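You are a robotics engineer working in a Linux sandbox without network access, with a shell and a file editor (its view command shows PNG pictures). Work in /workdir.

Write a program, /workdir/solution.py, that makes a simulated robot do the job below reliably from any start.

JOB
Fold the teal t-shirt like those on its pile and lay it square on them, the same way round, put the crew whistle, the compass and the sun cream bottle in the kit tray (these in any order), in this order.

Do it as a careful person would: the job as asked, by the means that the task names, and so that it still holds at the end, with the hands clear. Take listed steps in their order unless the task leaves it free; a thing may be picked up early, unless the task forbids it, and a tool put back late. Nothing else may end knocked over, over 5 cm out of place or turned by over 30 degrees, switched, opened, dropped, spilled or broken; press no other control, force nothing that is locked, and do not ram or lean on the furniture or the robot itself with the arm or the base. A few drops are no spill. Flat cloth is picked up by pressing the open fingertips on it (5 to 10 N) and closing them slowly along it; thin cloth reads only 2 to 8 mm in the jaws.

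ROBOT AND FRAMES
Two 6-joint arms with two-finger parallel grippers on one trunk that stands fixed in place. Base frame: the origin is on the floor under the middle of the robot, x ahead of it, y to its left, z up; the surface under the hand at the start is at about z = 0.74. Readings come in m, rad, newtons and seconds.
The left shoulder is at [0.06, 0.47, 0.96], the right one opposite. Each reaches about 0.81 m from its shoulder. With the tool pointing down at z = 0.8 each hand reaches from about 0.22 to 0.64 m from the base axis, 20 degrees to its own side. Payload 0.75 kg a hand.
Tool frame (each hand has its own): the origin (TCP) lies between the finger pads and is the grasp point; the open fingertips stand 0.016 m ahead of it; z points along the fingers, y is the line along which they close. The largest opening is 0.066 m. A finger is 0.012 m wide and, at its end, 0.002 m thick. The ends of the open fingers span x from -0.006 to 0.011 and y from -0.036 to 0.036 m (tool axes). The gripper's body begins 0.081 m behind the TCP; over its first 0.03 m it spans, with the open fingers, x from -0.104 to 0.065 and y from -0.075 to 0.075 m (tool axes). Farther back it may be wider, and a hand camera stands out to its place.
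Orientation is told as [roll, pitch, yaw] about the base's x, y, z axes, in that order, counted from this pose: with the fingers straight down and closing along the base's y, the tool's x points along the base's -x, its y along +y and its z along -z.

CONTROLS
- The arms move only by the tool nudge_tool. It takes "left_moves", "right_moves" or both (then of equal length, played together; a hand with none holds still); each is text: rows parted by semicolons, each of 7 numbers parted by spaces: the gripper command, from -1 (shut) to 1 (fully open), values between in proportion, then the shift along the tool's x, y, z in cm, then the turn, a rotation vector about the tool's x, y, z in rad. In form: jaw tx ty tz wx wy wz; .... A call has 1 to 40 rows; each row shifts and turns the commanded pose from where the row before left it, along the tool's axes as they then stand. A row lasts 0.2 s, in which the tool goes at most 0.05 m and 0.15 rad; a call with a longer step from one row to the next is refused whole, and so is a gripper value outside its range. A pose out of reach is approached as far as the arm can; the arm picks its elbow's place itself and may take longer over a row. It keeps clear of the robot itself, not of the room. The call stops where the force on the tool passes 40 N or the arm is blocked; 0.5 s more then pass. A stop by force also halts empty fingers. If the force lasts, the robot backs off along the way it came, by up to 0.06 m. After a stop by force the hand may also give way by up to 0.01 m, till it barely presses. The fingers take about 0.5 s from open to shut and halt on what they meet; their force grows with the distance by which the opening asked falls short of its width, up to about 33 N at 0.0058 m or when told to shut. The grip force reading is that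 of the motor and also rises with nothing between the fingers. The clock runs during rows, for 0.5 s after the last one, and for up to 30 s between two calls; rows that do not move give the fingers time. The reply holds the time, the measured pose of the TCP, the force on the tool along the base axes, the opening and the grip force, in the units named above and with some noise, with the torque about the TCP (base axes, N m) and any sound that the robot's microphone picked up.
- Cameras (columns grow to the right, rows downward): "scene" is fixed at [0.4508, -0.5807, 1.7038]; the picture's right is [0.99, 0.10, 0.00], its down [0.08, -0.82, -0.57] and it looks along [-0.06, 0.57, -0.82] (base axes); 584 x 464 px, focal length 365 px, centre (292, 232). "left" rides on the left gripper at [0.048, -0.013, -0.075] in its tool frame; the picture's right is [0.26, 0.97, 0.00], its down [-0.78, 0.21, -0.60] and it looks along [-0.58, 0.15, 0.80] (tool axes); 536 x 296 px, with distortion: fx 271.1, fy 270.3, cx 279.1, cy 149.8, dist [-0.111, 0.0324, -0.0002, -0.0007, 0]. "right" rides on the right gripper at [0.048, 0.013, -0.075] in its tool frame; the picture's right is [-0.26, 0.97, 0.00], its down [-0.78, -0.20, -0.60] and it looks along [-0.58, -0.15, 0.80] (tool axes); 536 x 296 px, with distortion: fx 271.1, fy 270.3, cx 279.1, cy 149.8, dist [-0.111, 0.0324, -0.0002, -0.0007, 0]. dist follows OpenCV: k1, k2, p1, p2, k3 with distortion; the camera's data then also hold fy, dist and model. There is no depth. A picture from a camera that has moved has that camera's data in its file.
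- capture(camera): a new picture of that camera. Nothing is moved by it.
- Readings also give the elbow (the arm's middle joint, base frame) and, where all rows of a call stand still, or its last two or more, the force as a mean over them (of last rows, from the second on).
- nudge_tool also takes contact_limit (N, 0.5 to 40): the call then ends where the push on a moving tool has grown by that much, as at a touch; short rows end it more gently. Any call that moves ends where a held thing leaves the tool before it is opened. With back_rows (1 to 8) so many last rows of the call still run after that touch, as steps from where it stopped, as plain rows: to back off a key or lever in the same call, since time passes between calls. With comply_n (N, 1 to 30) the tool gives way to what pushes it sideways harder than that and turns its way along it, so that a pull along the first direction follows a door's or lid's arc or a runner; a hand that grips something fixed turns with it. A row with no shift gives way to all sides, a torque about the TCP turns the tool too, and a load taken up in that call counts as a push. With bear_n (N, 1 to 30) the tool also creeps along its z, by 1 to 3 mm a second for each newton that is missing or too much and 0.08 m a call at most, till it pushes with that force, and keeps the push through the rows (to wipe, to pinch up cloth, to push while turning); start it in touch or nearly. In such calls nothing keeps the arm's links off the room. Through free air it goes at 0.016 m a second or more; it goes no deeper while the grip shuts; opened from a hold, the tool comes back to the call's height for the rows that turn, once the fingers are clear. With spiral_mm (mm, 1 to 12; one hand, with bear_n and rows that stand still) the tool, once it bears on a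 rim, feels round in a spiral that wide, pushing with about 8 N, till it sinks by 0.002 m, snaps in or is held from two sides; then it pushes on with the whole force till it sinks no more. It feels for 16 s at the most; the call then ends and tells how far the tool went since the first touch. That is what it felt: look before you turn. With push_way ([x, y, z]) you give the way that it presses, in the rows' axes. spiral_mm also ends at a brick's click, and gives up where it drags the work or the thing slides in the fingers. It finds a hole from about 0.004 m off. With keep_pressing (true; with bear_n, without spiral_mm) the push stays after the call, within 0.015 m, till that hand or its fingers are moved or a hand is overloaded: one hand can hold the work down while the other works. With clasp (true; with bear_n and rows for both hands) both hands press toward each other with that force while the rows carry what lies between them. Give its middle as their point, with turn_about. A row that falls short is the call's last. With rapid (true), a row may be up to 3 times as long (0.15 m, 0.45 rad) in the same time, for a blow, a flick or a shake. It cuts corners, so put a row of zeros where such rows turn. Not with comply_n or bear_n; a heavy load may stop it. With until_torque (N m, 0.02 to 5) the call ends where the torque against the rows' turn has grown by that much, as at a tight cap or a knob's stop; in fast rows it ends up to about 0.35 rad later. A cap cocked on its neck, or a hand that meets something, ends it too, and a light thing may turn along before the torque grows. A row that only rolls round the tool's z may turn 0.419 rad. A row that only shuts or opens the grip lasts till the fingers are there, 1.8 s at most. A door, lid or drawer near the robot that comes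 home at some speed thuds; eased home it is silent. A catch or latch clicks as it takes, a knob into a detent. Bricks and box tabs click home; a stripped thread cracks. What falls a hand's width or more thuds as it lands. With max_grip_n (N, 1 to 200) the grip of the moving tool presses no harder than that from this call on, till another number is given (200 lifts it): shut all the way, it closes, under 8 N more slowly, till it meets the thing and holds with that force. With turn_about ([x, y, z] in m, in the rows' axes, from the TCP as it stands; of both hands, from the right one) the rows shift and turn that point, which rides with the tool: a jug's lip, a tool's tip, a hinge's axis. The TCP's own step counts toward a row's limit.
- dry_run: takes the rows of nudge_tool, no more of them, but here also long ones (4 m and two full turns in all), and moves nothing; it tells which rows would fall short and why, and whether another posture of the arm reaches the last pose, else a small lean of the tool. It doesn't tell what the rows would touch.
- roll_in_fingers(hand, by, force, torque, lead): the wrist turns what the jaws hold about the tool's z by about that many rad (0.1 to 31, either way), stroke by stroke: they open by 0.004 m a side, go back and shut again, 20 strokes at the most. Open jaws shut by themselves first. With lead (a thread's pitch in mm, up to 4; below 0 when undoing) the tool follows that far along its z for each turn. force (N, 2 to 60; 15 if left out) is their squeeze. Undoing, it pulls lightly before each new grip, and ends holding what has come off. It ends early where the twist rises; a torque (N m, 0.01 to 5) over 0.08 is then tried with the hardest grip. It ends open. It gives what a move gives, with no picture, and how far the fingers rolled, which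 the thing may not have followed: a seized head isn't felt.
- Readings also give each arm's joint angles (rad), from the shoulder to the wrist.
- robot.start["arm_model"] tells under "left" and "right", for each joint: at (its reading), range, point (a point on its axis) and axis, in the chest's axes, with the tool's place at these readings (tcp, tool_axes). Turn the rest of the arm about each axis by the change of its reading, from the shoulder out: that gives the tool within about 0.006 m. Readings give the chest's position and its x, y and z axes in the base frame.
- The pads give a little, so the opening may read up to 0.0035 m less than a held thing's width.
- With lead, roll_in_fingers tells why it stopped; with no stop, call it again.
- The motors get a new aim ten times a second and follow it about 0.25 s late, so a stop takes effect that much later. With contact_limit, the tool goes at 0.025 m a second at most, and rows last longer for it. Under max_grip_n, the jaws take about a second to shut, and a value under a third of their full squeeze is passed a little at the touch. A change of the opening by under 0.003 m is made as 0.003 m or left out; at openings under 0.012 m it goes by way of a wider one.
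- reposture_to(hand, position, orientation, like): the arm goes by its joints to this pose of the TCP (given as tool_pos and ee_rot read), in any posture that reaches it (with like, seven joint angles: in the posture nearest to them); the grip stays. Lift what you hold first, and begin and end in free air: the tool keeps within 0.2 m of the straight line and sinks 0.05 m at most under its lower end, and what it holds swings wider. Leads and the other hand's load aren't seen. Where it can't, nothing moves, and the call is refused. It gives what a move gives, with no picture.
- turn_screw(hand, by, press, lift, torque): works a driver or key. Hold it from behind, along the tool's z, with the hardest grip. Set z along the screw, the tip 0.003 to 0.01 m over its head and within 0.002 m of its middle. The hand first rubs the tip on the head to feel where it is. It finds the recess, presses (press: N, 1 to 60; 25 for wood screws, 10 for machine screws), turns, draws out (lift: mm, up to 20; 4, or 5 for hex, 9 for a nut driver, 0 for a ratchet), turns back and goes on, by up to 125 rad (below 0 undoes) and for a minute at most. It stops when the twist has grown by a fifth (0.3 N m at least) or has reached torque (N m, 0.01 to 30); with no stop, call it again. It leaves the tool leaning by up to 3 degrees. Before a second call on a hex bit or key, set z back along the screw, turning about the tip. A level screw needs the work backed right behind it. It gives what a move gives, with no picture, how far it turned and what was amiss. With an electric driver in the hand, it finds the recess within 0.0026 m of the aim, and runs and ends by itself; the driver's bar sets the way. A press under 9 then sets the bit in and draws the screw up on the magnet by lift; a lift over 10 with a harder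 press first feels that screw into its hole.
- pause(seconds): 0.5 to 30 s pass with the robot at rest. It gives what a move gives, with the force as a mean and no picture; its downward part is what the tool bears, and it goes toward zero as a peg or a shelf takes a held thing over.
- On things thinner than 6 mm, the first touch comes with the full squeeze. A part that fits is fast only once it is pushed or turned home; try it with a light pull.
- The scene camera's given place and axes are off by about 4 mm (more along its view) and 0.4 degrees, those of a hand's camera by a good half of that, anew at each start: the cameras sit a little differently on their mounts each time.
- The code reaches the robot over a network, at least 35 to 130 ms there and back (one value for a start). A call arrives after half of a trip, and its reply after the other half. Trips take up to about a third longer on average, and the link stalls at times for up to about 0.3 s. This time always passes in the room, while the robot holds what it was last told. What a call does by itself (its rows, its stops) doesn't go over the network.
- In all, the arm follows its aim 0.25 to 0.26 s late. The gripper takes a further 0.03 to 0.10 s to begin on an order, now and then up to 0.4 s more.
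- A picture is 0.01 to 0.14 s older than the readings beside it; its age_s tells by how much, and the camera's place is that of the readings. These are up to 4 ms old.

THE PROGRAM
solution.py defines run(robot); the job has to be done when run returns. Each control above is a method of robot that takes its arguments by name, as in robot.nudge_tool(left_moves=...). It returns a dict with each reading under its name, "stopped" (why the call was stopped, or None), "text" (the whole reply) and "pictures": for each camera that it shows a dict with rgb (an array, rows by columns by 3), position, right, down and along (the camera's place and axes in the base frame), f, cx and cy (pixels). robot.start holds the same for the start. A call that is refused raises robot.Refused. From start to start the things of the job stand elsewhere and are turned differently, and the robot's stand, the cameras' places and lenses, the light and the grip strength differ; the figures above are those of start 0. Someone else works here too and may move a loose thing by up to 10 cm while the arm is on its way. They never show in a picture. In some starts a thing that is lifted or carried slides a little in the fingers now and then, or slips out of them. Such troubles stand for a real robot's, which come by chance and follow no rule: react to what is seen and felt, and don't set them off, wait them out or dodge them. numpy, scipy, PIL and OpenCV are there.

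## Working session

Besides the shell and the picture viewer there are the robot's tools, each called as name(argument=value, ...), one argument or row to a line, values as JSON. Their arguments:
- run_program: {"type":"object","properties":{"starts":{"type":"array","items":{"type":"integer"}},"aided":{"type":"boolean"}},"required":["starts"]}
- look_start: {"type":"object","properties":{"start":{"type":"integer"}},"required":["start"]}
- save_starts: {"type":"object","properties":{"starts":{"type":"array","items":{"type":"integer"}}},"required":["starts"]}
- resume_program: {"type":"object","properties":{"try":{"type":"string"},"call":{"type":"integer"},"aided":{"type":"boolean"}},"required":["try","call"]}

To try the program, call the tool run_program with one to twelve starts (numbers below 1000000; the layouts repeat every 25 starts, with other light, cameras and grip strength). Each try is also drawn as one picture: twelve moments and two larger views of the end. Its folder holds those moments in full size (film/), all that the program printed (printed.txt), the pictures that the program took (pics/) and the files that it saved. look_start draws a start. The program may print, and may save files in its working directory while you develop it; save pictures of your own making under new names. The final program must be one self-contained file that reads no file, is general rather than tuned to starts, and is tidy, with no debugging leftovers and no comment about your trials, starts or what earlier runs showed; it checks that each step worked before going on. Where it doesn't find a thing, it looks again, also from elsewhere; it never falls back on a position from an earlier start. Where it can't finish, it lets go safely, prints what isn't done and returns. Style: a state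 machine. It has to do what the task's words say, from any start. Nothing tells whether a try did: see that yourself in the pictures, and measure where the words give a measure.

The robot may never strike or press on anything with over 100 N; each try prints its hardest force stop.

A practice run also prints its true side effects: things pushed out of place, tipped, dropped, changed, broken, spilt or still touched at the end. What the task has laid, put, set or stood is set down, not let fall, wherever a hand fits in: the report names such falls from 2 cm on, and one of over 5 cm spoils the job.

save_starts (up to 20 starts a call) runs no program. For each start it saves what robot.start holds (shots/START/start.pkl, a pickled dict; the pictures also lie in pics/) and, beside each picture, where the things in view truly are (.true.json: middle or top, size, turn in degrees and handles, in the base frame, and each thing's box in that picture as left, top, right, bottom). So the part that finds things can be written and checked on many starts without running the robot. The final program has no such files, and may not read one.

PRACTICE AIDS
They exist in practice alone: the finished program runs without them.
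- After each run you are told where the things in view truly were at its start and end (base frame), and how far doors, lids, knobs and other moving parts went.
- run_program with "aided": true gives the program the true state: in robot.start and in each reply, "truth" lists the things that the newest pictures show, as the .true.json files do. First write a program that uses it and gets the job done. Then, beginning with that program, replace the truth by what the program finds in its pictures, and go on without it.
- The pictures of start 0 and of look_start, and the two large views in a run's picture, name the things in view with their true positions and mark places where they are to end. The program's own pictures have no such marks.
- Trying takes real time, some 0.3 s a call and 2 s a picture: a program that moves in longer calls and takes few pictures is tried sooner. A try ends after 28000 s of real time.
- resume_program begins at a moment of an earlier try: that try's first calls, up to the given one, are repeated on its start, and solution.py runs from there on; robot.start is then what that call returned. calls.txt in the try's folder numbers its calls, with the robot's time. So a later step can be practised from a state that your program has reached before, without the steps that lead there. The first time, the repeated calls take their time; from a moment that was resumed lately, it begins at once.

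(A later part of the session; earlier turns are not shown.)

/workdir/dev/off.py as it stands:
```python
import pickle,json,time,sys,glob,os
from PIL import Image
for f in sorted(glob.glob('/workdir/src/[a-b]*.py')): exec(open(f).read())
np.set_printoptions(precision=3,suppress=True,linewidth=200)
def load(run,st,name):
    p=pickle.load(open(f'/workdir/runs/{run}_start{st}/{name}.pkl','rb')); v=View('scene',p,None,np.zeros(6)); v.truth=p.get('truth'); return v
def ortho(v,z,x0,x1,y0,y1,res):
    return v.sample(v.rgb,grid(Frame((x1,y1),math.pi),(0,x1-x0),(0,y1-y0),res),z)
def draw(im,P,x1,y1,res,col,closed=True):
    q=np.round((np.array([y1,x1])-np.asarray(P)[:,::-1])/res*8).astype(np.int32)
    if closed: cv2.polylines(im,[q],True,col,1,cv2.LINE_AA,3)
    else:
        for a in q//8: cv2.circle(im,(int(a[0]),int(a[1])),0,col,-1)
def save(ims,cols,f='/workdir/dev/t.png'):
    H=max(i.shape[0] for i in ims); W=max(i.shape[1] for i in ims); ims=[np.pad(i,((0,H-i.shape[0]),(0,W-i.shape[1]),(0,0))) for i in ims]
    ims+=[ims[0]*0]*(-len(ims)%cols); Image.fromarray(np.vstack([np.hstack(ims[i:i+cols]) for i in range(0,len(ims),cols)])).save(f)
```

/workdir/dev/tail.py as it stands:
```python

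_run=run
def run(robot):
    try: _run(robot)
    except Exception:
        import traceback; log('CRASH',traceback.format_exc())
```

```bash
cd /workdir && grep "LIE\|STATE\|!\|CRASH\|PINCH\|measure\|brush" runs/033_start217/log.txt | cut -c1-150; N=300 python dev/show.py 033 217 4 check_packet_r0:c:0.16:0.755 check_packet_r2:c:0.16:0.755 check_packet_r3:c:0.16:0.755 check_stack_r0:p:0.15:0.79
```

```text
STATE check_packet c0
   measure_packet check_packet_r0 (0.251,0.065,0.17) L=0.200 W=0.186 rel [-0.001 -0.   ] 0.00
   measure_packet check_packet_r1 (0.248,-0.285,-0.05) L=0.221 W=0.177 rel [-0.002  0.015] -0.05
LIE check_packet tip 3 -5 | ang +0.16 fold -125 343 neck -1 363 hem 51 379 C -108 261 71 293 38 471 -142 426 z 0.806 slab -10 0
STATE brush_collar c4
brush_coll c6 t=157/626 l [0.325 0.079 0.88 ] e=[-4.  1.  0.] yaw=0.2 tilt=1 F=[-4.  6. -0.] gap=0.0368
brush_coll c7 t=162/641 l [0.51  0.109 0.839] e=[ 3.  1. -1.] yaw=0.2 tilt=0 F=[-1.  1. -3.] gap=0.0368
STATE check_packet c7
   measure_packet check_packet_r2 (0.251,0.066,0.15) L=0.226 W=0.187 rel [0.    0.001] -0.01
   measure_packet check_packet_r3 (0.248,-0.286,-0.05) L=0.221 W=0.177 rel [-0.002  0.015] -0.05
LIE check_packet tip 4 -3 | ang +0.20 fold -126 343 neck 84 385 hem 51 380 C -109 261 94 302 52 464 -143 425 z 0.777 slab -10 0
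STATE stack c12
   press_and_close PINCH stack {'r': 0.007}
LIE stack tip -2 -89 | ang +0.20 fold -126 343 neck 84 385 hem 51 380 C -109 261 94 302 52 464 -143 425 z 0.777 slab -10 0
STATE check_stack c19
   measure_packet check_stack_r0 (0.248,-0.298,0.06) L=0.222 W=0.199 rel [ 0.005 -0.011] 0.10
LIE check_stack tip -6 -8 | ang +0.03 fold -113 -9 neck 91 -3 hem 58 -3 C -101 -100 87 -93 60 98 -124 83 z 0.831 slab -10 -7
```

View /workdir/dev/t.png

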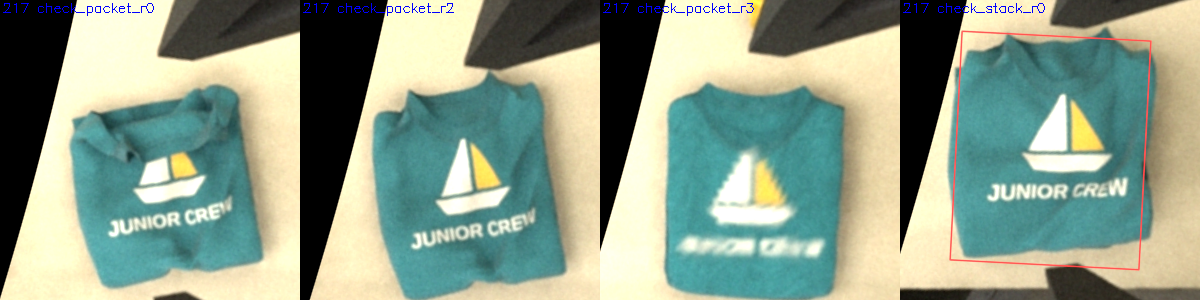

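```bash
cd /workdir; wc -l src/*.py; cat build.sh; cat dev/full.py; cat src/a_core.py
```

```text
  411 src/a_core.py
  171 src/b_shirt.py
  197 src/c_cloth.py
  148 src/d_transfer.py
  141 src/e_things.py
  143 src/f_kit.py
  154 src/g_job.py
 1365 total
cd /workdir
if [ "$1" = final ]; then cat src/[a-g]_*.py > solution.py; else cat src/[a-g]_*.py dev/shim.py dev/$1.py dev/tail.py > solution.py; fi
VARIANTS={}
for i,s in enumerate([205,206,207,209,211,212,213,214,215,216,217,219]):
    VARIANTS[s]=[{},dict(BACK=0.018),dict(GRIP_U=0.10,TWIST=-0.04),dict(GRIP_U=0.13,TWIST=0.07)][i%4]
globals().update(VARIANTS.get(START,{}))
"""Folds the teal t-shirt onto its pile, then packs the compass, the whistle and the sun cream in the kit tray.

The shirt lies face down with its collar away from the robot. Its outline first serves to calibrate the cameras and
the arms. Its sides are then folded in and its shoulders brought over to the hem, and the packet is swung round on
the table and drawn onto the pile. The small things are found by colour and silhouette; one that the tray's hand
cannot reach is passed on by way of the middle of the table.
"""
import math
from collections import Counter

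import cv2
import numpy as np
from scipy.spatial.transform import Rotation

TABLE = 0.74
FINGERTIP = 0.016                      # fingertips ahead of the TCP
OPEN = 0.066
HANDS = ('left', 'right')
SIDE = {'left': 1, 'right': -1}
DOWN = np.diag([-1.0, 1.0, -1.0])      # the tool's axes with the fingers straight down


class Failed(Exception):
    """A step cannot be done."""


# ---------------------------------------------------------------- geometry

def turn(vector):
    return cv2.Rodrigues(np.asarray(vector, float))[0]


def turn_of(matrix):
    return Rotation.from_matrix(matrix).as_rotvec()


def heading(angle):
    return np.array([math.cos(angle), math.sin(angle)])


def wrap(angle, period=2 * math.pi):
    return (angle + period / 2) % period - period / 2


def unit(vectors):
    return vectors / (np.linalg.norm(vectors, axis=-1, keepdims=True) + 1e-12)


def tool_axes(yaw, lean):
    return turn([lean[1], -lean[0], 0.0]) @ turn([0.0, 0.0, yaw]) @ DOWN


class Frame:
    """A frame on the table: u runs along its heading, v to the left of that."""

    def __init__(self, origin, angle):
        self.origin, self.angle = np.array(origin, float), float(angle)
        self.u, self.v = heading(angle), heading(angle + math.pi / 2)

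    def at(self, u, v):
        return self.origin + u * self.u + v * self.v

    def world(self, points):
        return self.origin + np.asarray(points) @ np.array([self.u, self.v])

    def local(self, points):
        return (np.asarray(points)[..., :2] - self.origin) @ np.array([self.u, self.v]).T

    def moved(self, u=0.0, v=0.0, angle=0.0):
        return Frame(self.at(u, v), self.angle + angle)


class Pose:
    """A hand's aim: the point between its fingertips, its yaw, where its fingers lean to (rad) and its gap."""

    def __init__(self, xy, z, yaw=0.0, lean=(0.0, 0.0), gap=0.0):
        self.xy, self.z, self.yaw, self.lean, self.gap = np.array(xy, float), z, yaw, np.array(lean, float), gap

    @property
    def point(self):
        return np.r_[self.xy, self.z]

    @property
    def axes(self):
        return tool_axes(self.yaw, self.lean)

    def but(self, by=(0.0, 0.0), up=0.0, **changes):
        pose = Pose(**{**vars(self), **changes})
        pose.xy += by
        pose.z += up
        return pose

    def shifted(self, vector):
        """The pose shifted along the tool's own axes."""
        x, y, z = self.axes @ vector
        return self.but(by=(x, y), up=z)

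    def toward(self, other, part):
        return Pose(**{name: mine + (vars(other)[name] - mine) * part for name, mine in vars(self).items()})


# ---------------------------------------------------------------- arms

class Arm:
    """One arm's kinematics. It turns poses into rows, allowing for the joints' offsets, friction and sag."""

    JOINTS = [0, 1, 3, 4, 5, 6]

    def __init__(self, name, start):
        model, chest = start['arm_model'][name], np.array(start['chest position'])
        self.name, self.side = name, SIDE[name]
        self.home_angles = np.array(model['at'])[self.JOINTS]
        self.pivots = np.array(model['point'])[self.JOINTS] + chest
        self.joint_axes = unit(np.array(model['axis'])[self.JOINTS])
        self.home_tcp = np.array(model['tcp']) + chest
        self.home_axes = Rotation.from_matrix(np.array(model['tool_axes']).T).as_matrix()
        self.shoulder = self.pivots[1]
        self.offsets = np.zeros(6)     # true joint angles less their readings
        self.play = np.zeros(6)        # which way each joint last moved, -1 to 1
        self.read(start)
        self.goal = Pose(self.tip[:2], self.tip[2], gap=self.gap if self.gap > 0.012 else 0.0)
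        self.stand()

    def read(self, reply):
        self.readings = np.array(reply[self.name + '_joint angles'])[self.JOINTS]
        self.force = np.array(reply.get(self.name + '_mean force', reply[self.name + '_force']))
        self.gap = reply[self.name + '_finger_gap']
        self.told_tcp = np.array(reply[self.name + '_tool_pos'])
        self.told_axes = Rotation.from_euler('xyz', reply[self.name + '_ee_rot']).as_matrix() @ DOWN
        tcp, self.axes, _ = self.forward(self.readings + self.offsets)
        self.tip = tcp + FINGERTIP * self.axes[:, 2]

    def forward(self, angles):
        """The TCP, the tool's axes and the Jacobian."""
        rotation, shift, axes, pivots = np.eye(3), np.zeros(3), [], []
        for axis, pivot, angle in zip(self.joint_axes, self.pivots, angles - self.home_angles):
            axes.append(rotation @ axis)
            pivots.append(rotation @ pivot + shift)
            step = turn(axis * angle)
            shift, rotation = shift + rotation @ (pivot - step @ pivot), rotation @ step
        tcp, axes = rotation @ self.home_tcp + shift, np.array(axes)
        return tcp, rotation @ self.home_axes, np.vstack([np.cross(axes, tcp - np.array(pivots)).T, axes.T])

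    def inverse(self, tcp, axes, angles):
        for _ in range(20):
            at, now, jacobian = self.forward(angles)
            error = np.r_[tcp - at, turn_of(axes @ now.T)]
            if np.abs(error).max() < 2e-5:
                break
            angles = angles + np.linalg.solve(jacobian.T @ jacobian + 1e-5 * np.eye(6), jacobian.T @ error)
        return angles

    def radius(self, xy):
        return float(np.linalg.norm(xy[:2] - self.shoulder[:2]))

    def give(self, xy):
        """How far the hand yields for each newton that it presses down with."""
        return self.radius(xy) ** 2 / 360

    def margins(self, tip, axes):
        """The reach that the arm has to spare, and how far its wrist is from the straight posture where it would flip."""
        upper, fore, hand = 0.3059, 0.3, 0.2 + FINGERTIP
        wrist = tip - hand * axes[:, 2] - self.shoulder
        span = np.linalg.norm(wrist)
        rise = math.asin(wrist[2] / span)
        raised = math.acos(np.clip((upper ** 2 + span ** 2 - fore ** 2) / (2 * upper * span), -1, 1))
        bend = math.atan2(-axes[2, 2], axes[:2, 2] @ unit(wrist[:2])) + rise - math.asin(upper / fore * min(0.98, math.sin(raised)))
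        return min(0.592 - span, 0.1 * (rise + raised - 0.21)), bend - 0.22

    def leaning(self, pose):
        """The pose with the fingers leant outward or inward as far as the arm needs."""
        outward = unit(pose.xy - self.shoulder[:2])

        def margins(tilt):
            return self.margins(pose.point, tool_axes(pose.yaw, pose.lean + outward * tilt))

        which = int(margins(0.0)[0] >= 0)
        step, bad, good = (0.1, -0.1)[which], 0.0, 0.0
        while margins(good)[which] < 0 and abs(good) < 0.9:
            bad, good = good, good + step
        while abs(good - bad) > 1e-3:
            middle = (bad + good) / 2
            bad, good = (middle, good) if margins(middle)[which] < 0 else (bad, middle)
        return pose.but(lean=pose.lean + outward * good)

    def place(self, pose):
        """The TCP and the tool's axes for a pose."""
        axes = self.leaning(pose).axes
        return pose.point - FINGERTIP * axes[:, 2], axes

    def friction(self, xy):
        return np.array([0.0032, 0.011 + 0.018 * self.radius(xy), 0.0105, 0.0025, 0.0045, 0.004])

    def command_for(self, xy):
        sag = np.array([0.0, 0.048 * self.radius(xy), 0.008, 0.0, 0.0, 0.0])
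        return self.forward(self.angles - self.offsets + self.friction(xy) * self.play - sag)[:2]

    def settle(self):
        """Takes the command to be the one under which the arm would rest where it is."""
        self.angles = self.readings + self.offsets
        self.command = self.command_for(self.tip)

    def stand(self):
        """Makes the present pose the goal, as after a stop."""
        self.play[:] = 0
        self.settle()
        lean = unit(self.axes[:2, 2]) * math.acos(min(1.0, -self.axes[2, 2]))
        level = tool_axes(0.0, lean).T @ self.axes
        yaw = self.goal.yaw + wrap(-math.atan2(level[1, 0], level[0, 0]) - self.goal.yaw)
        self.goal = Pose(self.tip[:2], self.tip[2], yaw, lean, self.goal.gap)

    def steps_to(self, pose, step):
        places = [self.place(self.goal.toward(pose, part)) for part in np.linspace(0, 1, 7)]
        longest = max(max(np.linalg.norm(b[0] - a[0]) / step, np.linalg.norm(turn_of(a[1].T @ b[1])) / 0.13)
                      for a, b in zip(places, places[1:]))
        return max(1, math.ceil(6 * longest))

    def aim(self, pose):
        angles = self.inverse(*self.place(pose), self.angles)
        self.play = np.clip(self.play + (angles - self.angles) / (0.3 * self.friction(pose.xy)), -1, 1)
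        self.angles, self.goal = angles, pose
        return self.command_for(pose.xy)

    def rows_needed(self, command):
        return max(1, math.ceil(max(np.linalg.norm(command[0] - self.command[0]) / 0.0495,
                                    np.linalg.norm(turn_of(self.command[1].T @ command[1])) / 0.149)))

    def rows(self, command, count):
        tcp, axes = self.command
        shift, spin = (command[0] - tcp) / count, turn_of(axes.T @ command[1]) / count
        self.command = command
        jaw = np.clip(2 * self.goal.gap / OPEN - 1, -1, 1)
        return ['%.3f %.4f %.4f %.4f %.5f %.5f %.5f' % (jaw, *(100 * shift @ axes @ turn(spin * i)), *spin)
                for i in range(count)]


# ---------------------------------------------------------------- pictures

class View:
    """A picture and the place of its camera. A hand's camera is placed through the joint readings."""

    def __init__(self, camera, picture, arm, errors):
        self.camera, self.rgb, self.arm = camera, np.asarray(picture['rgb']), arm
        self.lens = np.array([[picture['f'], 0, picture['cx']],
                              [0, picture.get('fy', picture['f']), picture['cy']], [0, 0, 1.0]])
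        self.distortion = np.array(picture.get('dist', np.zeros(5)), float)
        self.mount = np.array(picture['position'])
        self.mount_axes = np.array([picture['right'], picture['down'], picture['along']]).T
        if arm:
            self.readings = arm.readings
            self.mount = arm.told_axes.T @ (self.mount - arm.told_tcp)
            self.mount_axes = arm.told_axes.T @ self.mount_axes
        self.position, self.axes = self.placed(errors)

    def placed(self, errors):
        """The camera's place and axes, given its mount's turn and shift and, on a hand, the joints' offsets."""
        position, axes = self.mount + errors[3:6], turn(errors[:3]) @ self.mount_axes
        if not self.arm:
            return position, axes
        tcp, tool, _ = self.arm.forward(self.readings + errors[6:])
        return tcp + tool @ position, tool @ axes

    def rays(self, pixels):
        """Directions in the camera's own axes."""
        pixels = np.asarray(pixels, float).reshape(-1, 1, 2) + 0.5
        flat = cv2.undistortPoints(pixels, self.lens, self.distortion).reshape(-1, 2)
        return np.c_[flat, np.ones(len(flat))]

    def on_level(self, pixels, z):
        return meet_level(self.position, self.rays(pixels) @ self.axes.T, z)

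    def project(self, points):
        """Pixels; those of points far outside the field of view are put off the picture."""
        seen = (np.asarray(points, float) - self.position) @ self.axes
        depth = np.maximum(seen[..., 2], 1e-4)
        x, y = np.clip(seen[..., 0] / depth, -2, 2), np.clip(seen[..., 1] / depth, -2, 2)
        k1, k2, p1, p2, k3 = self.distortion
        r2 = x * x + y * y
        gain = np.where(r2 < 2.5, 1 + r2 * (k1 + r2 * (k2 + r2 * k3)), 1.0)
        x, y = x * gain + 2 * p1 * x * y + p2 * (r2 + 2 * x * x), y * gain + p1 * (r2 + 2 * y * y) + 2 * p2 * x * y
        return np.stack([x, y], -1) * self.lens.diagonal()[:2] + self.lens[:2, 2] - 0.5

    def sample(self, image, xy, z):
        """The image's values at a grid of places on a level; 0 where they are out of view."""
        pixels = self.project(np.dstack([xy, np.full(xy.shape[:2], z)])).astype(np.float32)
        return cv2.remap(image, pixels[..., 0], pixels[..., 1], cv2.INTER_LINEAR)


def meet_level(position, rays, z):
    return position[:2] + rays[:, :2] * ((z - position[2]) / np.minimum(rays[:, 2], -1e-3))[:, None]


def grid(frame, u_range, v_range, cell):
    u, v = np.meshgrid(np.arange(*u_range, cell), np.arange(*v_range, cell), indexing='ij')
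    return frame.world(np.dstack([u, v]))


def square(size):
    return np.ones((size, size), np.uint8)


# ---------------------------------------------------------------- the robot

class Rig:
    """Moves the hands through poses and takes pictures."""

    def __init__(self, robot):
        self.robot = robot
        self.arms = {hand: Arm(hand, robot.start) for hand in HANDS}
        self.errors = {'scene': np.zeros(6), 'left': np.zeros(12), 'right': np.zeros(12)}
        self.reply = robot.start

    def take(self, reply):
        for arm in self.arms.values():
            arm.read(reply)
        self.reply = reply
        return reply

    def correct(self, errors):
        self.errors = errors
        for hand, arm in self.arms.items():
            arm.offsets = errors[hand][6:]
            arm.read(self.reply)
            arm.settle()
            arm.goal = arm.goal.but(xy=arm.tip[:2], z=arm.tip[2])

    def look(self, camera):
        picture = self.robot.capture(camera=camera)['pictures'][camera]
        return View(camera, picture, self.arms.get(camera), self.errors[camera])

    def move(self, paths, step=0.04, loaded=False, may_stop=False, **options):
        """Takes each hand through its list of poses, in time with the other. False if it stopped and may."""
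        arms = [self.arms[hand] for hand in paths]
        rows = {hand: [] for hand in paths}
        for i in range(max(map(len, paths.values()))):
            legs = [(arm, arm.goal, path[min(i, len(path) - 1)]) for arm, path in zip(arms, paths.values())]
            steps = max(arm.steps_to(end, step) for arm, _, end in legs)
            for j in range(1, steps + 1):
                commands = [arm.aim(begin.toward(end, j / steps)) for arm, begin, end in legs]
                count = max(arm.rows_needed(command) for arm, command in zip(arms, commands))
                for arm, command in zip(arms, commands):
                    rows[arm.name] += arm.rows(command, count)
        stopped = short = None
        for i in range(0, len(rows[arms[0].name]), 40):
            try:
                reply = self.take(self.robot.nudge_tool(**{hand + '_moves': '; '.join(rows[hand][i:i + 40]) for hand in paths}, **options))
                stopped, short = reply['stopped'], 'out of reach' in reply['text']
            except self.robot.Refused as refusal:
                stopped = str(refusal)
            if stopped or short:
                break
        for arm in arms:
            if stopped or short:
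                arm.stand()
            elif not loaded:
                arm.settle()
        if stopped and not may_stop:
            raise Failed('a move was stopped: ' + stopped)
        return not (stopped or short)

    def grip(self, hands, gap):
        """Opens or shuts the fingers, and waits till they are there."""
        for hand in hands:
            self.arms[hand].goal = self.arms[hand].goal.but(gap=gap)
        self.take(self.robot.nudge_tool(**{hand + '_moves': '%.3f 0 0 0 0 0 0' % min(1, 2 * gap / OPEN - 1) for hand in hands}))

    def clears_body(self, hand, pose):
        """Whether the controller would take the hand straight to the pose."""
        arm = self.arms[hand]
        tcp, axes = arm.forward(arm.inverse(*arm.place(pose), arm.angles) - arm.offsets)[:2]
        row = '%.3f %.3f %.3f %.3f %.4f %.4f %.4f' % (2 * pose.gap / OPEN - 1, *(100 * (tcp - arm.told_tcp) @ arm.told_axes),
                                                      *turn_of(arm.told_axes.T @ axes))
        return 'body' not in self.robot.dry_run(**{hand + '_moves': row})['text']

    def nearer_hand(self, xy):
        return min(HANDS, key=lambda hand: self.arms[hand].radius(xy))

    def look_down(self, hand, xy, z, yaw=None):
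        """A picture of a place on the table from a hand's camera at about this height, between the open fingers."""
        arm = self.arms[hand]
        yaw = arm.side * math.pi / 2 if yaw is None else yaw
        camera, sight = np.array([0.048, -0.013 * arm.side, -0.075 - FINGERTIP]), (-0.44, 0.143 * arm.side, 1.0)
        pose = Pose(xy, z - 0.1, yaw, -0.41 * heading(yaw) - 0.13 * arm.side * heading(yaw + math.pi / 2), OPEN)
        for _ in range(8):
            axes = arm.place(pose)[1]
            pose = pose.but(by=0.4 * (xy - meet_level(pose.point + axes @ camera, (axes @ sight)[None], TABLE)[0]))
        self.move({hand: [arm.goal.but(z=max(0.92, arm.goal.z)), pose]})
        return self.look(hand)

    def park(self, hands=HANDS):
        """Lifts the hands and takes them to their own sides."""
        paths = {}
        for hand in hands:
            goal, parked = self.arms[hand].goal, Pose((0.30, 0.5 * SIDE[hand]), 0.98, gap=0.036)
            if np.linalg.norm(goal.point - parked.point) > 0.01:
                paths[hand] = [goal.but(z=max(0.92, goal.z)), parked]
        if paths:
            self.move(paths)

    def make_room(self, hand):
        """Parks the other hand if it is near the middle of the table."""
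        self.park([other for other in HANDS if other != hand and self.arms[other].goal.xy[1] * SIDE[other] < 0.3])

    def let_go_safely(self):
        """Lowers whatever a hand holds till it touches, opens the hand and lifts it."""
        for hand, arm in self.arms.items():
            arm.stand()
            if arm.goal.gap == 0 and arm.gap > 0.001 and arm.tip[2] > TABLE + 0.025:
                self.move({hand: [arm.goal.but(z=TABLE + 0.008)]}, may_stop=True, contact_limit=8)
            self.grip([hand], min(OPEN, max(0.036, arm.gap + 0.012)))
            self.move({hand: [arm.goal.but(z=max(0.92, arm.goal.z))]}, may_stop=True)
```

```bash
cd /workdir; cat src/b_shirt.py src/c_cloth.py
```

```text
# ---------------------------------------------------------------- seeing the shirt

CLOTH = TABLE + 0.003                  # the height of the flat shirt's outline
HALF_OUTLINE = np.array([(0.0, 0.0), (0.0, 0.1665), (0.263, 0.1663), (0.2476, 0.2034), (0.3424, 0.2626),
                         (0.4005, 0.1632), (0.4458, 0.0513), (0.435, 0.0)])     # from the hem's middle to the neck's
OUTLINE = np.vstack([HALF_OUTLINE[1:], HALF_OUTLINE[-2:0:-1] * (1, -1)])


def cloth_and_table(view):
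    """Masks of the teal cloth, of the bare table and of what is dark, as the robot is."""
    red, green, blue = cv2.GaussianBlur(view.rgb, (0, 0), 0.6).astype(np.float32).transpose(2, 0, 1)
    light = (red + green + blue) / 3 + 1
    teal = ((green + blue) / 2 - red) / light
    cloth = (teal > 0.3) & (light > 28) & (blue > 0.72 * green)
    table = (teal < 0.08) & (red > 75) & (red > blue)
    dark = (teal < 0.3) & (light < 48)
    return cloth.astype(np.uint8), table.astype(np.uint8), dark.astype(np.uint8)


def cloth_edge(view):
    """Pixels where the cloth borders on the table, and the outward direction at each."""
    cloth, table, dark = cloth_and_table(view)
    clear = (cv2.dilate(table, square(7)) > 0) & (cv2.dilate(cv2.erode(dark, square(3)), square(9)) == 0)
    clear[:4] = clear[-4:] = clear[:, :4] = clear[:, -4:] = False
    rims = [rim[:, 0] for rim in cv2.findContours(cloth, cv2.RETR_LIST, cv2.CHAIN_APPROX_NONE)[0] if len(rim) > 40]
    pixels = np.vstack(rims + [np.zeros((1, 2), int)])
    pixels = pixels[clear[pixels[:, 1], pixels[:, 0]]]
    if len(pixels) == 0:
        return np.zeros((0, 2)), np.zeros((0, 2))
    red = view.rgb[..., 0].astype(np.float32)
    outward = unit(np.stack(np.gradient(cv2.GaussianBlur(red, (0, 0), 1.5))[::-1], -1)[pixels[:, 1], pixels[:, 0]])
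    along = np.arange(-3, 4.1, 0.5)
    probes = (pixels[:, None] + outward[:, None] * along[:, None]).astype(np.float32)
    rise = np.clip(np.diff(cv2.remap(red, probes[..., 0], probes[..., 1], cv2.INTER_LINEAR)), 0, None) ** 2
    return pixels + outward * (rise @ (along[1:] - 0.25) / (rise.sum(1) + 1e-6))[:, None], outward


def cloth_outline(view, z=CLOTH):
    """The cloth's edge laid on a level: pixels, places and outward normals."""
    pixels, outward = cloth_edge(view)
    if len(pixels) == 0:
        return pixels, pixels, pixels
    places = view.on_level(pixels, z)
    tangents = unit(view.on_level(pixels + outward[:, ::-1] * (1, -1), z) - places)
    normals = tangents[:, ::-1] * (1, -1)
    normals *= np.sign(((view.on_level(pixels + outward, z) - places) * normals).sum(1))[:, None]
    return pixels, places, normals


def match_outline(points, normals, outline):
    """For each point, the nearest side of the outline that faces its way: distance, a point on it, its normal."""
    sides = np.roll(outline, -1, 0) - outline
    facing = unit(sides)[:, ::-1] * (-1, 1)
    offsets = points[:, None] - outline
    part = np.clip((offsets * sides).sum(-1) / (sides * sides).sum(-1), 0, 1)
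    distance = np.linalg.norm(offsets - part[..., None] * sides, axis=-1) + (normals @ facing.T < 0.7)
    nearest = distance.argmin(1)
    return distance.min(1), outline[nearest], facing[nearest]


def find_shape(view, outline, z, most_turn, low, high):
    """The frame in which an outline covers the cloth best, looked for between two corners on the table, or None."""
    cloth, table, _ = cloth_and_table(view)
    cell, margin = 0.005, 0.03 - outline.min(0)
    pattern = np.zeros(np.ceil((outline.max(0) + margin + 0.03) / cell).astype(int), np.uint8)
    cv2.fillPoly(pattern, [np.round((outline + margin)[:, ::-1] / cell).astype(np.int32)], 1)
    pattern = 2.0 * pattern.astype(np.float32) - cv2.dilate(pattern, square(9))
    best, found = 0.35 * np.abs(pattern).sum(), None
    for angle in np.arange(-most_turn, most_turn + 0.01, 0.07):
        places = grid(Frame((0.45, 0.0), angle), (-0.75, 0.75), (-0.9, 0.9), cell)
        seen = view.sample(cloth.astype(np.float32) - table, places, z) * ((places > low) & (places < high)).all(-1)
        _, score, _, (column, row) = cv2.minMaxLoc(cv2.matchTemplate(seen, pattern, cv2.TM_CCORR))
        if score > best:
            best, found = score, Frame(places[row, column], angle).moved(*margin)
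    return found


def calibrate(views, shirt):
    """Fits the shirt's frame, the cameras' mounts and the joints' offsets to the shirt's outline in all views.

    Gives the frame, the errors by camera, and the share of each camera's edge that fits.
    """
    spread = np.r_[[0.1] * 3, [0.007] * 3, [0.004] * 3,
                   np.tile(np.r_[[0.005] * 3, [0.0025] * 3, 0.02, 0.012, 0.01, 0.06, 0.02, 0.04], 2)]
    spans = {'scene': np.arange(3, 9), 'left': np.arange(9, 21), 'right': np.arange(21, 33)}
    shots = []
    for view in views:
        pixels, places, normals = cloth_outline(view)
        normals = normals @ np.array([shirt.u, shirt.v]).T
        keep = match_outline(shirt.local(places), normals, OUTLINE)[0] < 0.04
        keep &= np.linalg.norm(shirt.local(places) - (0.44, 0.0), axis=1) > 0.06
        if view.arm:
            keep &= np.linalg.norm(places - view.position[:2], axis=1) < 0.35
        if keep.sum() > 20:
            shots.append((view, view.rays(pixels[keep][::3]), normals[keep][::3]))

    def laid(view, rays, values):
        position, axes = view.placed(values[3:])
        return shirt.moved(*values[:3]).local(meet_level(position, rays @ axes.T, CLOTH))

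    values, fits = np.zeros(33), {}
    for tolerance in [0.02] * 3 + [0.01] * 2 + [0.004] * 3 + [0.002] * 3:
        normal, pull = np.diag((0.003 / spread) ** 2), (0.003 / spread) ** 2 * values
        fits = {camera: [] for camera in spans}
        for view, rays, normals in shots:
            own = np.r_[0, 1, 2, spans[view.camera]]
            points = laid(view, rays, values[own])
            distance, anchor, facing = match_outline(points, normals, OUTLINE)
            weight = (1.0 if view.arm else 0.5) / (1 + (distance / tolerance) ** 2)
            slope = np.stack([((laid(view, rays, values[own] + 1e-5 * nudge) - points) * facing).sum(1) / 1e-5
                              for nudge in np.eye(len(own))], 1)
            normal[np.ix_(own, own)] += slope.T @ (slope * weight[:, None])
            pull[own] += slope.T @ (weight * ((points - anchor) * facing).sum(1))
            fits[view.camera] += list(distance < 0.004)
        values -= np.linalg.solve(normal, pull)
    return (shirt.moved(*values[:3]), {camera: values[span] for camera, span in spans.items()},
            {camera: np.mean(fit or [0.0]) for camera, fit in fits.items()})


def rectangle(u0, u1, half_width):
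    return np.array([(u0, half_width), (u1, half_width), (u1, -half_width), (u0, -half_width)])


def fit_outline(views, frame, outline, centre, radius, z=CLOTH, reach=0.03, turn_spread=0.05):
    """Moves the frame so that the outline lies on the cloth's edge within a radius of a point of the frame.

    Gives the new frame and the length of edge that fits along u and along v.
    """
    seen = [cloth_outline(view, z)[1:] for view in views]
    places, normals = (np.vstack(part) for part in zip(*seen))
    near = np.linalg.norm(frame.local(places) - centre, axis=1) < radius
    places, normals = places[near], normals[near]
    if len(places) < 10:
        return frame, np.zeros(2)
    pivot, outline = frame.moved(*centre), outline - centre
    prior, values = (0.01 / np.array([0.02, 0.02, turn_spread])) ** 2, np.zeros(3)
    for tolerance in reach * np.array([1, 1, 0.5, 0.25, 0.15, 0.1, 0.1]):
        fitted = pivot.moved(*values)
        points = fitted.local(places)
        distance, anchor, facing = match_outline(points, normals @ np.array([fitted.u, fitted.v]).T, outline)
        weight = 1 / (1 + (distance / tolerance) ** 2) ** 2
        slope = np.c_[facing, points[:, 0] * facing[:, 1] - points[:, 1] * facing[:, 0]]
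        values += np.linalg.solve(slope.T @ (slope * weight[:, None]) + np.diag(prior),
                                  slope.T @ (weight * ((points - anchor) * facing).sum(1)) - prior * values)
    good = distance < 0.005
    cells = [np.unique(np.round(points[good & (np.abs(facing[:, 1 - i]) > 0.4)] / 0.004), axis=0) for i in (0, 1)]
    return pivot.moved(*values).moved(*-np.asarray(centre)), 0.004 * np.array([len(c) for c in cells])


def side_of(view, frame, direction, low, high, z):
    """How far out along a direction of the frame the cloth's edge lies, between two corners of a window."""
    _, places, normals = cloth_outline(view, z)
    points, facing = frame.local(places), normals @ np.array([frame.u, frame.v]).T @ direction
    inside = (facing > 0.8) & (points > low).all(1) & (points < high).all(1)
    return np.median(points[inside] @ direction) if inside.sum() > 8 else np.nan


def corner_of(view, guess, outward, z=CLOTH + 0.002):
    """The point of the cloth's edge near the guess that lies farthest outward, or the guess if too little is seen."""
    places = cloth_outline(view, z)[1]
    places = places[np.linalg.norm(places - guess, axis=1) < 0.05]
    if len(places) < 15:
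        return guess
    reach = places @ outward
    return places[reach > np.sort(reach)[-3] - 0.003].mean(0)


def cloth_area(view, frame, u_range, v_range):
    """How much cloth is seen on the table in a window of the frame."""
    return view.sample(cloth_and_table(view)[0], grid(frame, u_range, v_range, 0.004), CLOTH).sum() * 0.004 ** 2


# ---------------------------------------------------------------- folding the shirt

HEM_FOLD, SLEEVE_FOLD = 0.092, 0.097   # the side folds' distance from the shirt's middle
HEM_AT = 0.187                         # how far out the hem is to lie: clear of the robot, with the shoulders in reach
HEM_GRIP, SLEEVE_GRIP = np.array([0.032, 0.1415]), np.array([0.305, 0.2145])
SHOULDERS = np.array([(0.3, 0.088), (0.431, 0.088), (0.4458, 0.0513), (0.435, 0.0), (0.4458, -0.0513), (0.431, -0.088), (0.3, -0.088)])
CREST = 0.575                          # how far out the shoulders are lifted
DRAPE = 0.28                           # how far the hem then lies behind them
LAY_DOWN = [(0.20, 0.205, 0.0), (0.12, 0.135, 0.0), (0.06, 0.068, 0.09), (0.022, 0.035, 0.95)]    # from the hem, height, twist


class Pinch:
    """A pinch at the cloth's edge: one finger on the cloth at a spot, the other outward of it on the table."""

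    def __init__(self, spot, outward, yaw, gap, lean=(0.0, 0.0), force=12.0, thickness=0.0):
        self.spot, self.outward, self.yaw, self.gap = spot, outward, yaw, gap
        self.lean, self.force, self.thickness = np.array(lean, float), force, thickness

    def pose(self, arm, height, gap=None):
        """The hand's pose with the lower fingertip at this height over the table."""
        gap = self.gap if gap is None else gap
        pose = Pose(self.spot, TABLE, self.yaw, self.lean, gap)
        axes = arm.place(pose)[1]
        across = axes[:, 1] * np.sign(axes[:2, 1] @ self.outward)
        return pose.but(by=across[:2] * gap / 2, up=height + abs(across[2]) * (gap / 2 + 0.002) + 0.006 * abs(axes[2, 0]))


def holds_cloth(arm):
    return 0.0012 < arm.gap < 0.02


def draw(rig, paths, step):
    """Moves hands that hold the cloth."""
    rig.move(paths, step=step)
    if not all(holds_cloth(rig.arms[hand]) for hand in paths):
        raise Failed('the cloth slipped from the fingers')


def hover(rig, pinches, height=0.05):
    paths = {}
    for hand, pinch in pinches.items():
        arm = rig.arms[hand]
        over = pinch.pose(arm, pinch.thickness + height)
        paths[hand] = [over]
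        if np.linalg.norm(over.xy - arm.goal.xy) > 0.04:
            paths[hand] = [arm.goal.but(z=max(0.86, arm.goal.z)), over.but(z=max(0.86, over.z)), over]
    rig.move(paths)


def press_and_close(rig, pinches):
    """Presses the open fingertips down and closes them along the table. Gives the hands that got no cloth."""
    arms = rig.arms
    rig.move({hand: [pinch.pose(arms[hand], pinch.thickness + 0.016)] for hand, pinch in pinches.items()})
    depth = {hand: (pinch.force - 3) * arms[hand].give(pinch.spot) - 0.002 for hand, pinch in pinches.items()}
    rig.move({hand: [pinch.pose(arms[hand], 0.006), pinch.pose(arms[hand], -depth[hand])]
              for hand, pinch in pinches.items()}, step=0.01, loaded=True, may_stop=True)
    for _ in range(3):
        light = {hand: pinch for hand, pinch in pinches.items() if arms[hand].force[2] < 0.75 * pinch.force}
        if not light:
            break
        for hand, pinch in light.items():
            depth[hand] += max(0.0015, (pinch.force - max(3, arms[hand].force[2])) * arms[hand].give(pinch.spot))
        rig.move({hand: [pinch.pose(arms[hand], -depth[hand])] for hand, pinch in light.items()}, loaded=True, may_stop=True)
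    rig.move({hand: [pinch.pose(arms[hand], -depth[hand] - 0.03 * (pinch.gap - gap), gap) for gap in np.linspace(pinch.gap, 0, 5)[1:]]
              for hand, pinch in pinches.items()}, loaded=True, may_stop=True)
    return [hand for hand in pinches if not holds_cloth(arms[hand])]


def pinch_up(rig, hands, plan, look_first=False):
    """Pinches the cloth with these hands. plan(hand, view) gives a pinch, by a hand's picture if there is one."""
    pinches = {hand: plan(hand, None) for hand in hands}
    for attempt, tip_over in enumerate((0.0, 0.04, -0.03, 0.07)):
        hover(rig, pinches)
        if look_first or attempt:
            pinches = {hand: plan(hand, rig.look(hand)) for hand in pinches}
        for hand, pinch in pinches.items():
            pinch.lean -= pinch.outward * tip_over
            sideways = pinch.outward[::-1] * (1, -1)
            for _ in range(6 * (pinch.spot[0] < 0.3)):
                if rig.clears_body(hand, pinch.pose(rig.arms[hand], -0.008).but(by=(-0.005, 0.0))):
                    break
                pinch.lean -= 0.06 * sideways * np.sign(sideways[0])
        pinches = {hand: pinches[hand] for hand in press_and_close(rig, pinches)}
        if not pinches:
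            return
        rig.move({hand: [pinch.pose(rig.arms[hand], 0.003), pinch.pose(rig.arms[hand], 0.02)] for hand, pinch in pinches.items()})
    raise Failed('the cloth could not be pinched')


def let_go(rig, onward, sweep):
    """Opens the hands a little, strokes the pinched cloth flat in the direction given for each, and lifts them."""
    rig.grip(onward, 0.025)
    swept = {hand: rig.arms[hand].goal.but(by=direction * sweep, up=-0.004) for hand, direction in onward.items()}
    rig.move({hand: [pose, pose.but(by=onward[hand] * 0.005, up=0.09)] for hand, pose in swept.items()}, step=0.025)


def fold_over(rig, hand, target, height):
    """Carries the pinched cloth over an arc to a target, lays it down and lets go."""
    arm = rig.arms[hand]
    begin, path = arm.goal.but(xy=arm.tip[:2]), []
    for angle in np.linspace(0, math.pi, 7)[1:]:
        part = (1 - math.cos(angle)) / 4 + angle / (2 * math.pi)
        path.append(begin.but(by=(target - begin.xy) * part,
                              z=TABLE + height * math.sin(angle) + 0.021 * part + (0.008 if angle < 2 else 0)))
    draw(rig, {hand: path}, 0.025)
    rig.grip([hand], 0.05)
    rig.move({hand: [arm.goal.but(by=unit(target - begin.xy) * 0.01, z=0.87)]}, step=0.025)


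def calibration_views(rig, shirt):
    """Pictures of the flat shirt's edge from both hands in several postures."""
    views = []
    for u, v, z, yaw in ((0.07, 0.15, 0.86, 1.57), (0.17, 0.12, 0.88, 1.57), (0.19, 0.17, 0.86, 0.0), (0.31, 0.21, 0.89, -1.57)):
        paths = {}
        for hand in HANDS:
            spot = np.maximum(shirt.at(u, SIDE[hand] * v), (0.30, -1.0))
            paths[hand] = [Pose(spot, z, shirt.angle + SIDE[hand] * yaw, gap=OPEN)]
            if not views:
                paths[hand].insert(0, paths[hand][0].but(z=0.93))
        rig.move(paths)
        views += [rig.look(hand) for hand in HANDS]
    return views


def fold_hem_corners(rig, shirt):
    """Draws the shirt in by its hem, so that its shoulders come within reach, and folds the hem's corners in."""
    grip_u, grip_v = HEM_GRIP

    def plan(hand, view):
        side, frame = SIDE[hand], shirt
        if view:
            frame = fit_outline([view], shirt, OUTLINE, (grip_u + 0.02, side * 0.1665), 0.08)[0]
        return Pinch(frame.at(grip_u, side * grip_v), side * shirt.v, shirt.angle, 0.037, -side * shirt.v * 0.02 - shirt.u * 0.28)

    pinch_up(rig, HANDS, plan)
    pull = shirt.origin[0] - HEM_AT
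    if pull > 0.005:
        held = {hand: rig.arms[hand].goal.but(xy=rig.arms[hand].tip[:2], z=TABLE + 0.008) for hand in HANDS}
        draw(rig, {hand: [pose, pose.but(by=-shirt.u * pull + SIDE[hand] * shirt.v * 0.003)] for hand, pose in held.items()}, 0.015)
        shirt = shirt.moved(u=-pull)
    for hand in ('right', 'left'):
        side = SIDE[hand]
        fold_over(rig, hand, shirt.at(grip_u, side * (2 * HEM_FOLD - grip_v - 0.006)), 0.75 * (grip_v - HEM_FOLD))
        rig.move({hand: [Pose(shirt.at(0.24, side * 0.2), 0.87, shirt.angle, gap=0.04)]})
    return shirt


def fold_sleeves(rig, shirt, hands):
    """Folds the sleeves over the back; they have swung a little about the neck, toward the hem."""
    grip_u, grip_v = SLEEVE_GRIP

    def plan(hand, view):
        side = SIDE[hand]
        frame = shirt.moved(0.44, side * 0.05, side * 0.21).moved(-0.44, -side * 0.05)
        if view:
            frame = fit_outline([view], frame, OUTLINE, (0.305, side * 0.23), 0.09, turn_spread=0.15)[0]
        return Pinch(frame.at(grip_u, side * grip_v), side * shirt.v, shirt.angle, 0.036, -side * shirt.v * 0.02, 9.0)

    pinch_up(rig, hands, plan, look_first=True)
    for hand in sorted(hands, key=SIDE.get):
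        side = SIDE[hand]
        fold_over(rig, hand, shirt.at(grip_u - 0.005, side * (2 * SLEEVE_FOLD - grip_v - 0.004)), 0.75 * (grip_v - SLEEVE_FOLD))
        rig.move({hand: [Pose(shirt.at(0.16, side * 0.24), 0.9, shirt.angle + side * 0.6, gap=0.04)]})


def fold_in_half(rig, shirt, views):
    """Brings the shoulders over to the hem, which turns the shirt's front up. Gives the packet's frame.

    The hands twist only at the end, which lays the collar flat; in the air it would open the side folds.
    """
    top = fit_outline(views.values(), shirt, SHOULDERS, (0.435, 0.0), 0.08, CLOTH + 0.002, turn_spread=0.01)[0]

    def plan(hand, view):
        side = SIDE[hand]
        outward, inward = heading(top.angle + side * math.pi / 4), heading(top.angle - side * math.pi / 4)
        spot = corner_of(view or views[hand], top.at(0.43, side * 0.088), heading(top.angle + side * 0.95)) - 0.037 * outward
        tilt = np.clip(5.6 * (rig.arms[hand].radius(spot + outward * 0.025) - 0.59), 0.45, 0.66)
        return Pinch(spot, outward, top.angle - side * math.pi / 4, 0.051, inward * tilt - outward * 0.02, 14.0, 0.012)

    pinch_up(rig, HANDS, plan)
    strip = Frame(shirt.origin, math.atan2(*(top.at(0.42, 0) - shirt.origin)[::-1]))
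    grips = {hand: strip.local(rig.arms[hand].tip) for hand in HANDS}
    length, crest = np.mean([grip[0] for grip in grips.values()]), CREST - strip.origin[0]
    hem = crest - DRAPE
    places = [(length, 0.03, 0.0), (length - 0.01, 0.11, 0.0), (crest, 0.21, 0.0)] + [(hem + u, *rest) for u, *rest in LAY_DOWN]
    paths = {hand: [] for hand in HANDS}
    for hand in HANDS:
        side, begin = SIDE[hand], rig.arms[hand].goal
        for (u, height, twist), part in zip(places, (0.0, 0.2, 0.5, 0.75, 1.0, 1.0, 1.0)):
            paths[hand].append(Pose(strip.at(u, grips[hand][1] + side * 0.006 * min(1, 0.5 + part)), TABLE + height,
                                    begin.yaw - side * twist, begin.lean * (1 - part) - side * strip.v * 0.42 * part))
    draw(rig, paths, 0.03)
    let_go(rig, {hand: -strip.u for hand in HANDS}, 0.03)
    rig.move({hand: [Pose((0.34, strip.origin[1] + SIDE[hand] * 0.3), 0.95, gap=0.04)] for hand in HANDS})
    return strip.moved(u=hem + 0.19, angle=math.pi)
```

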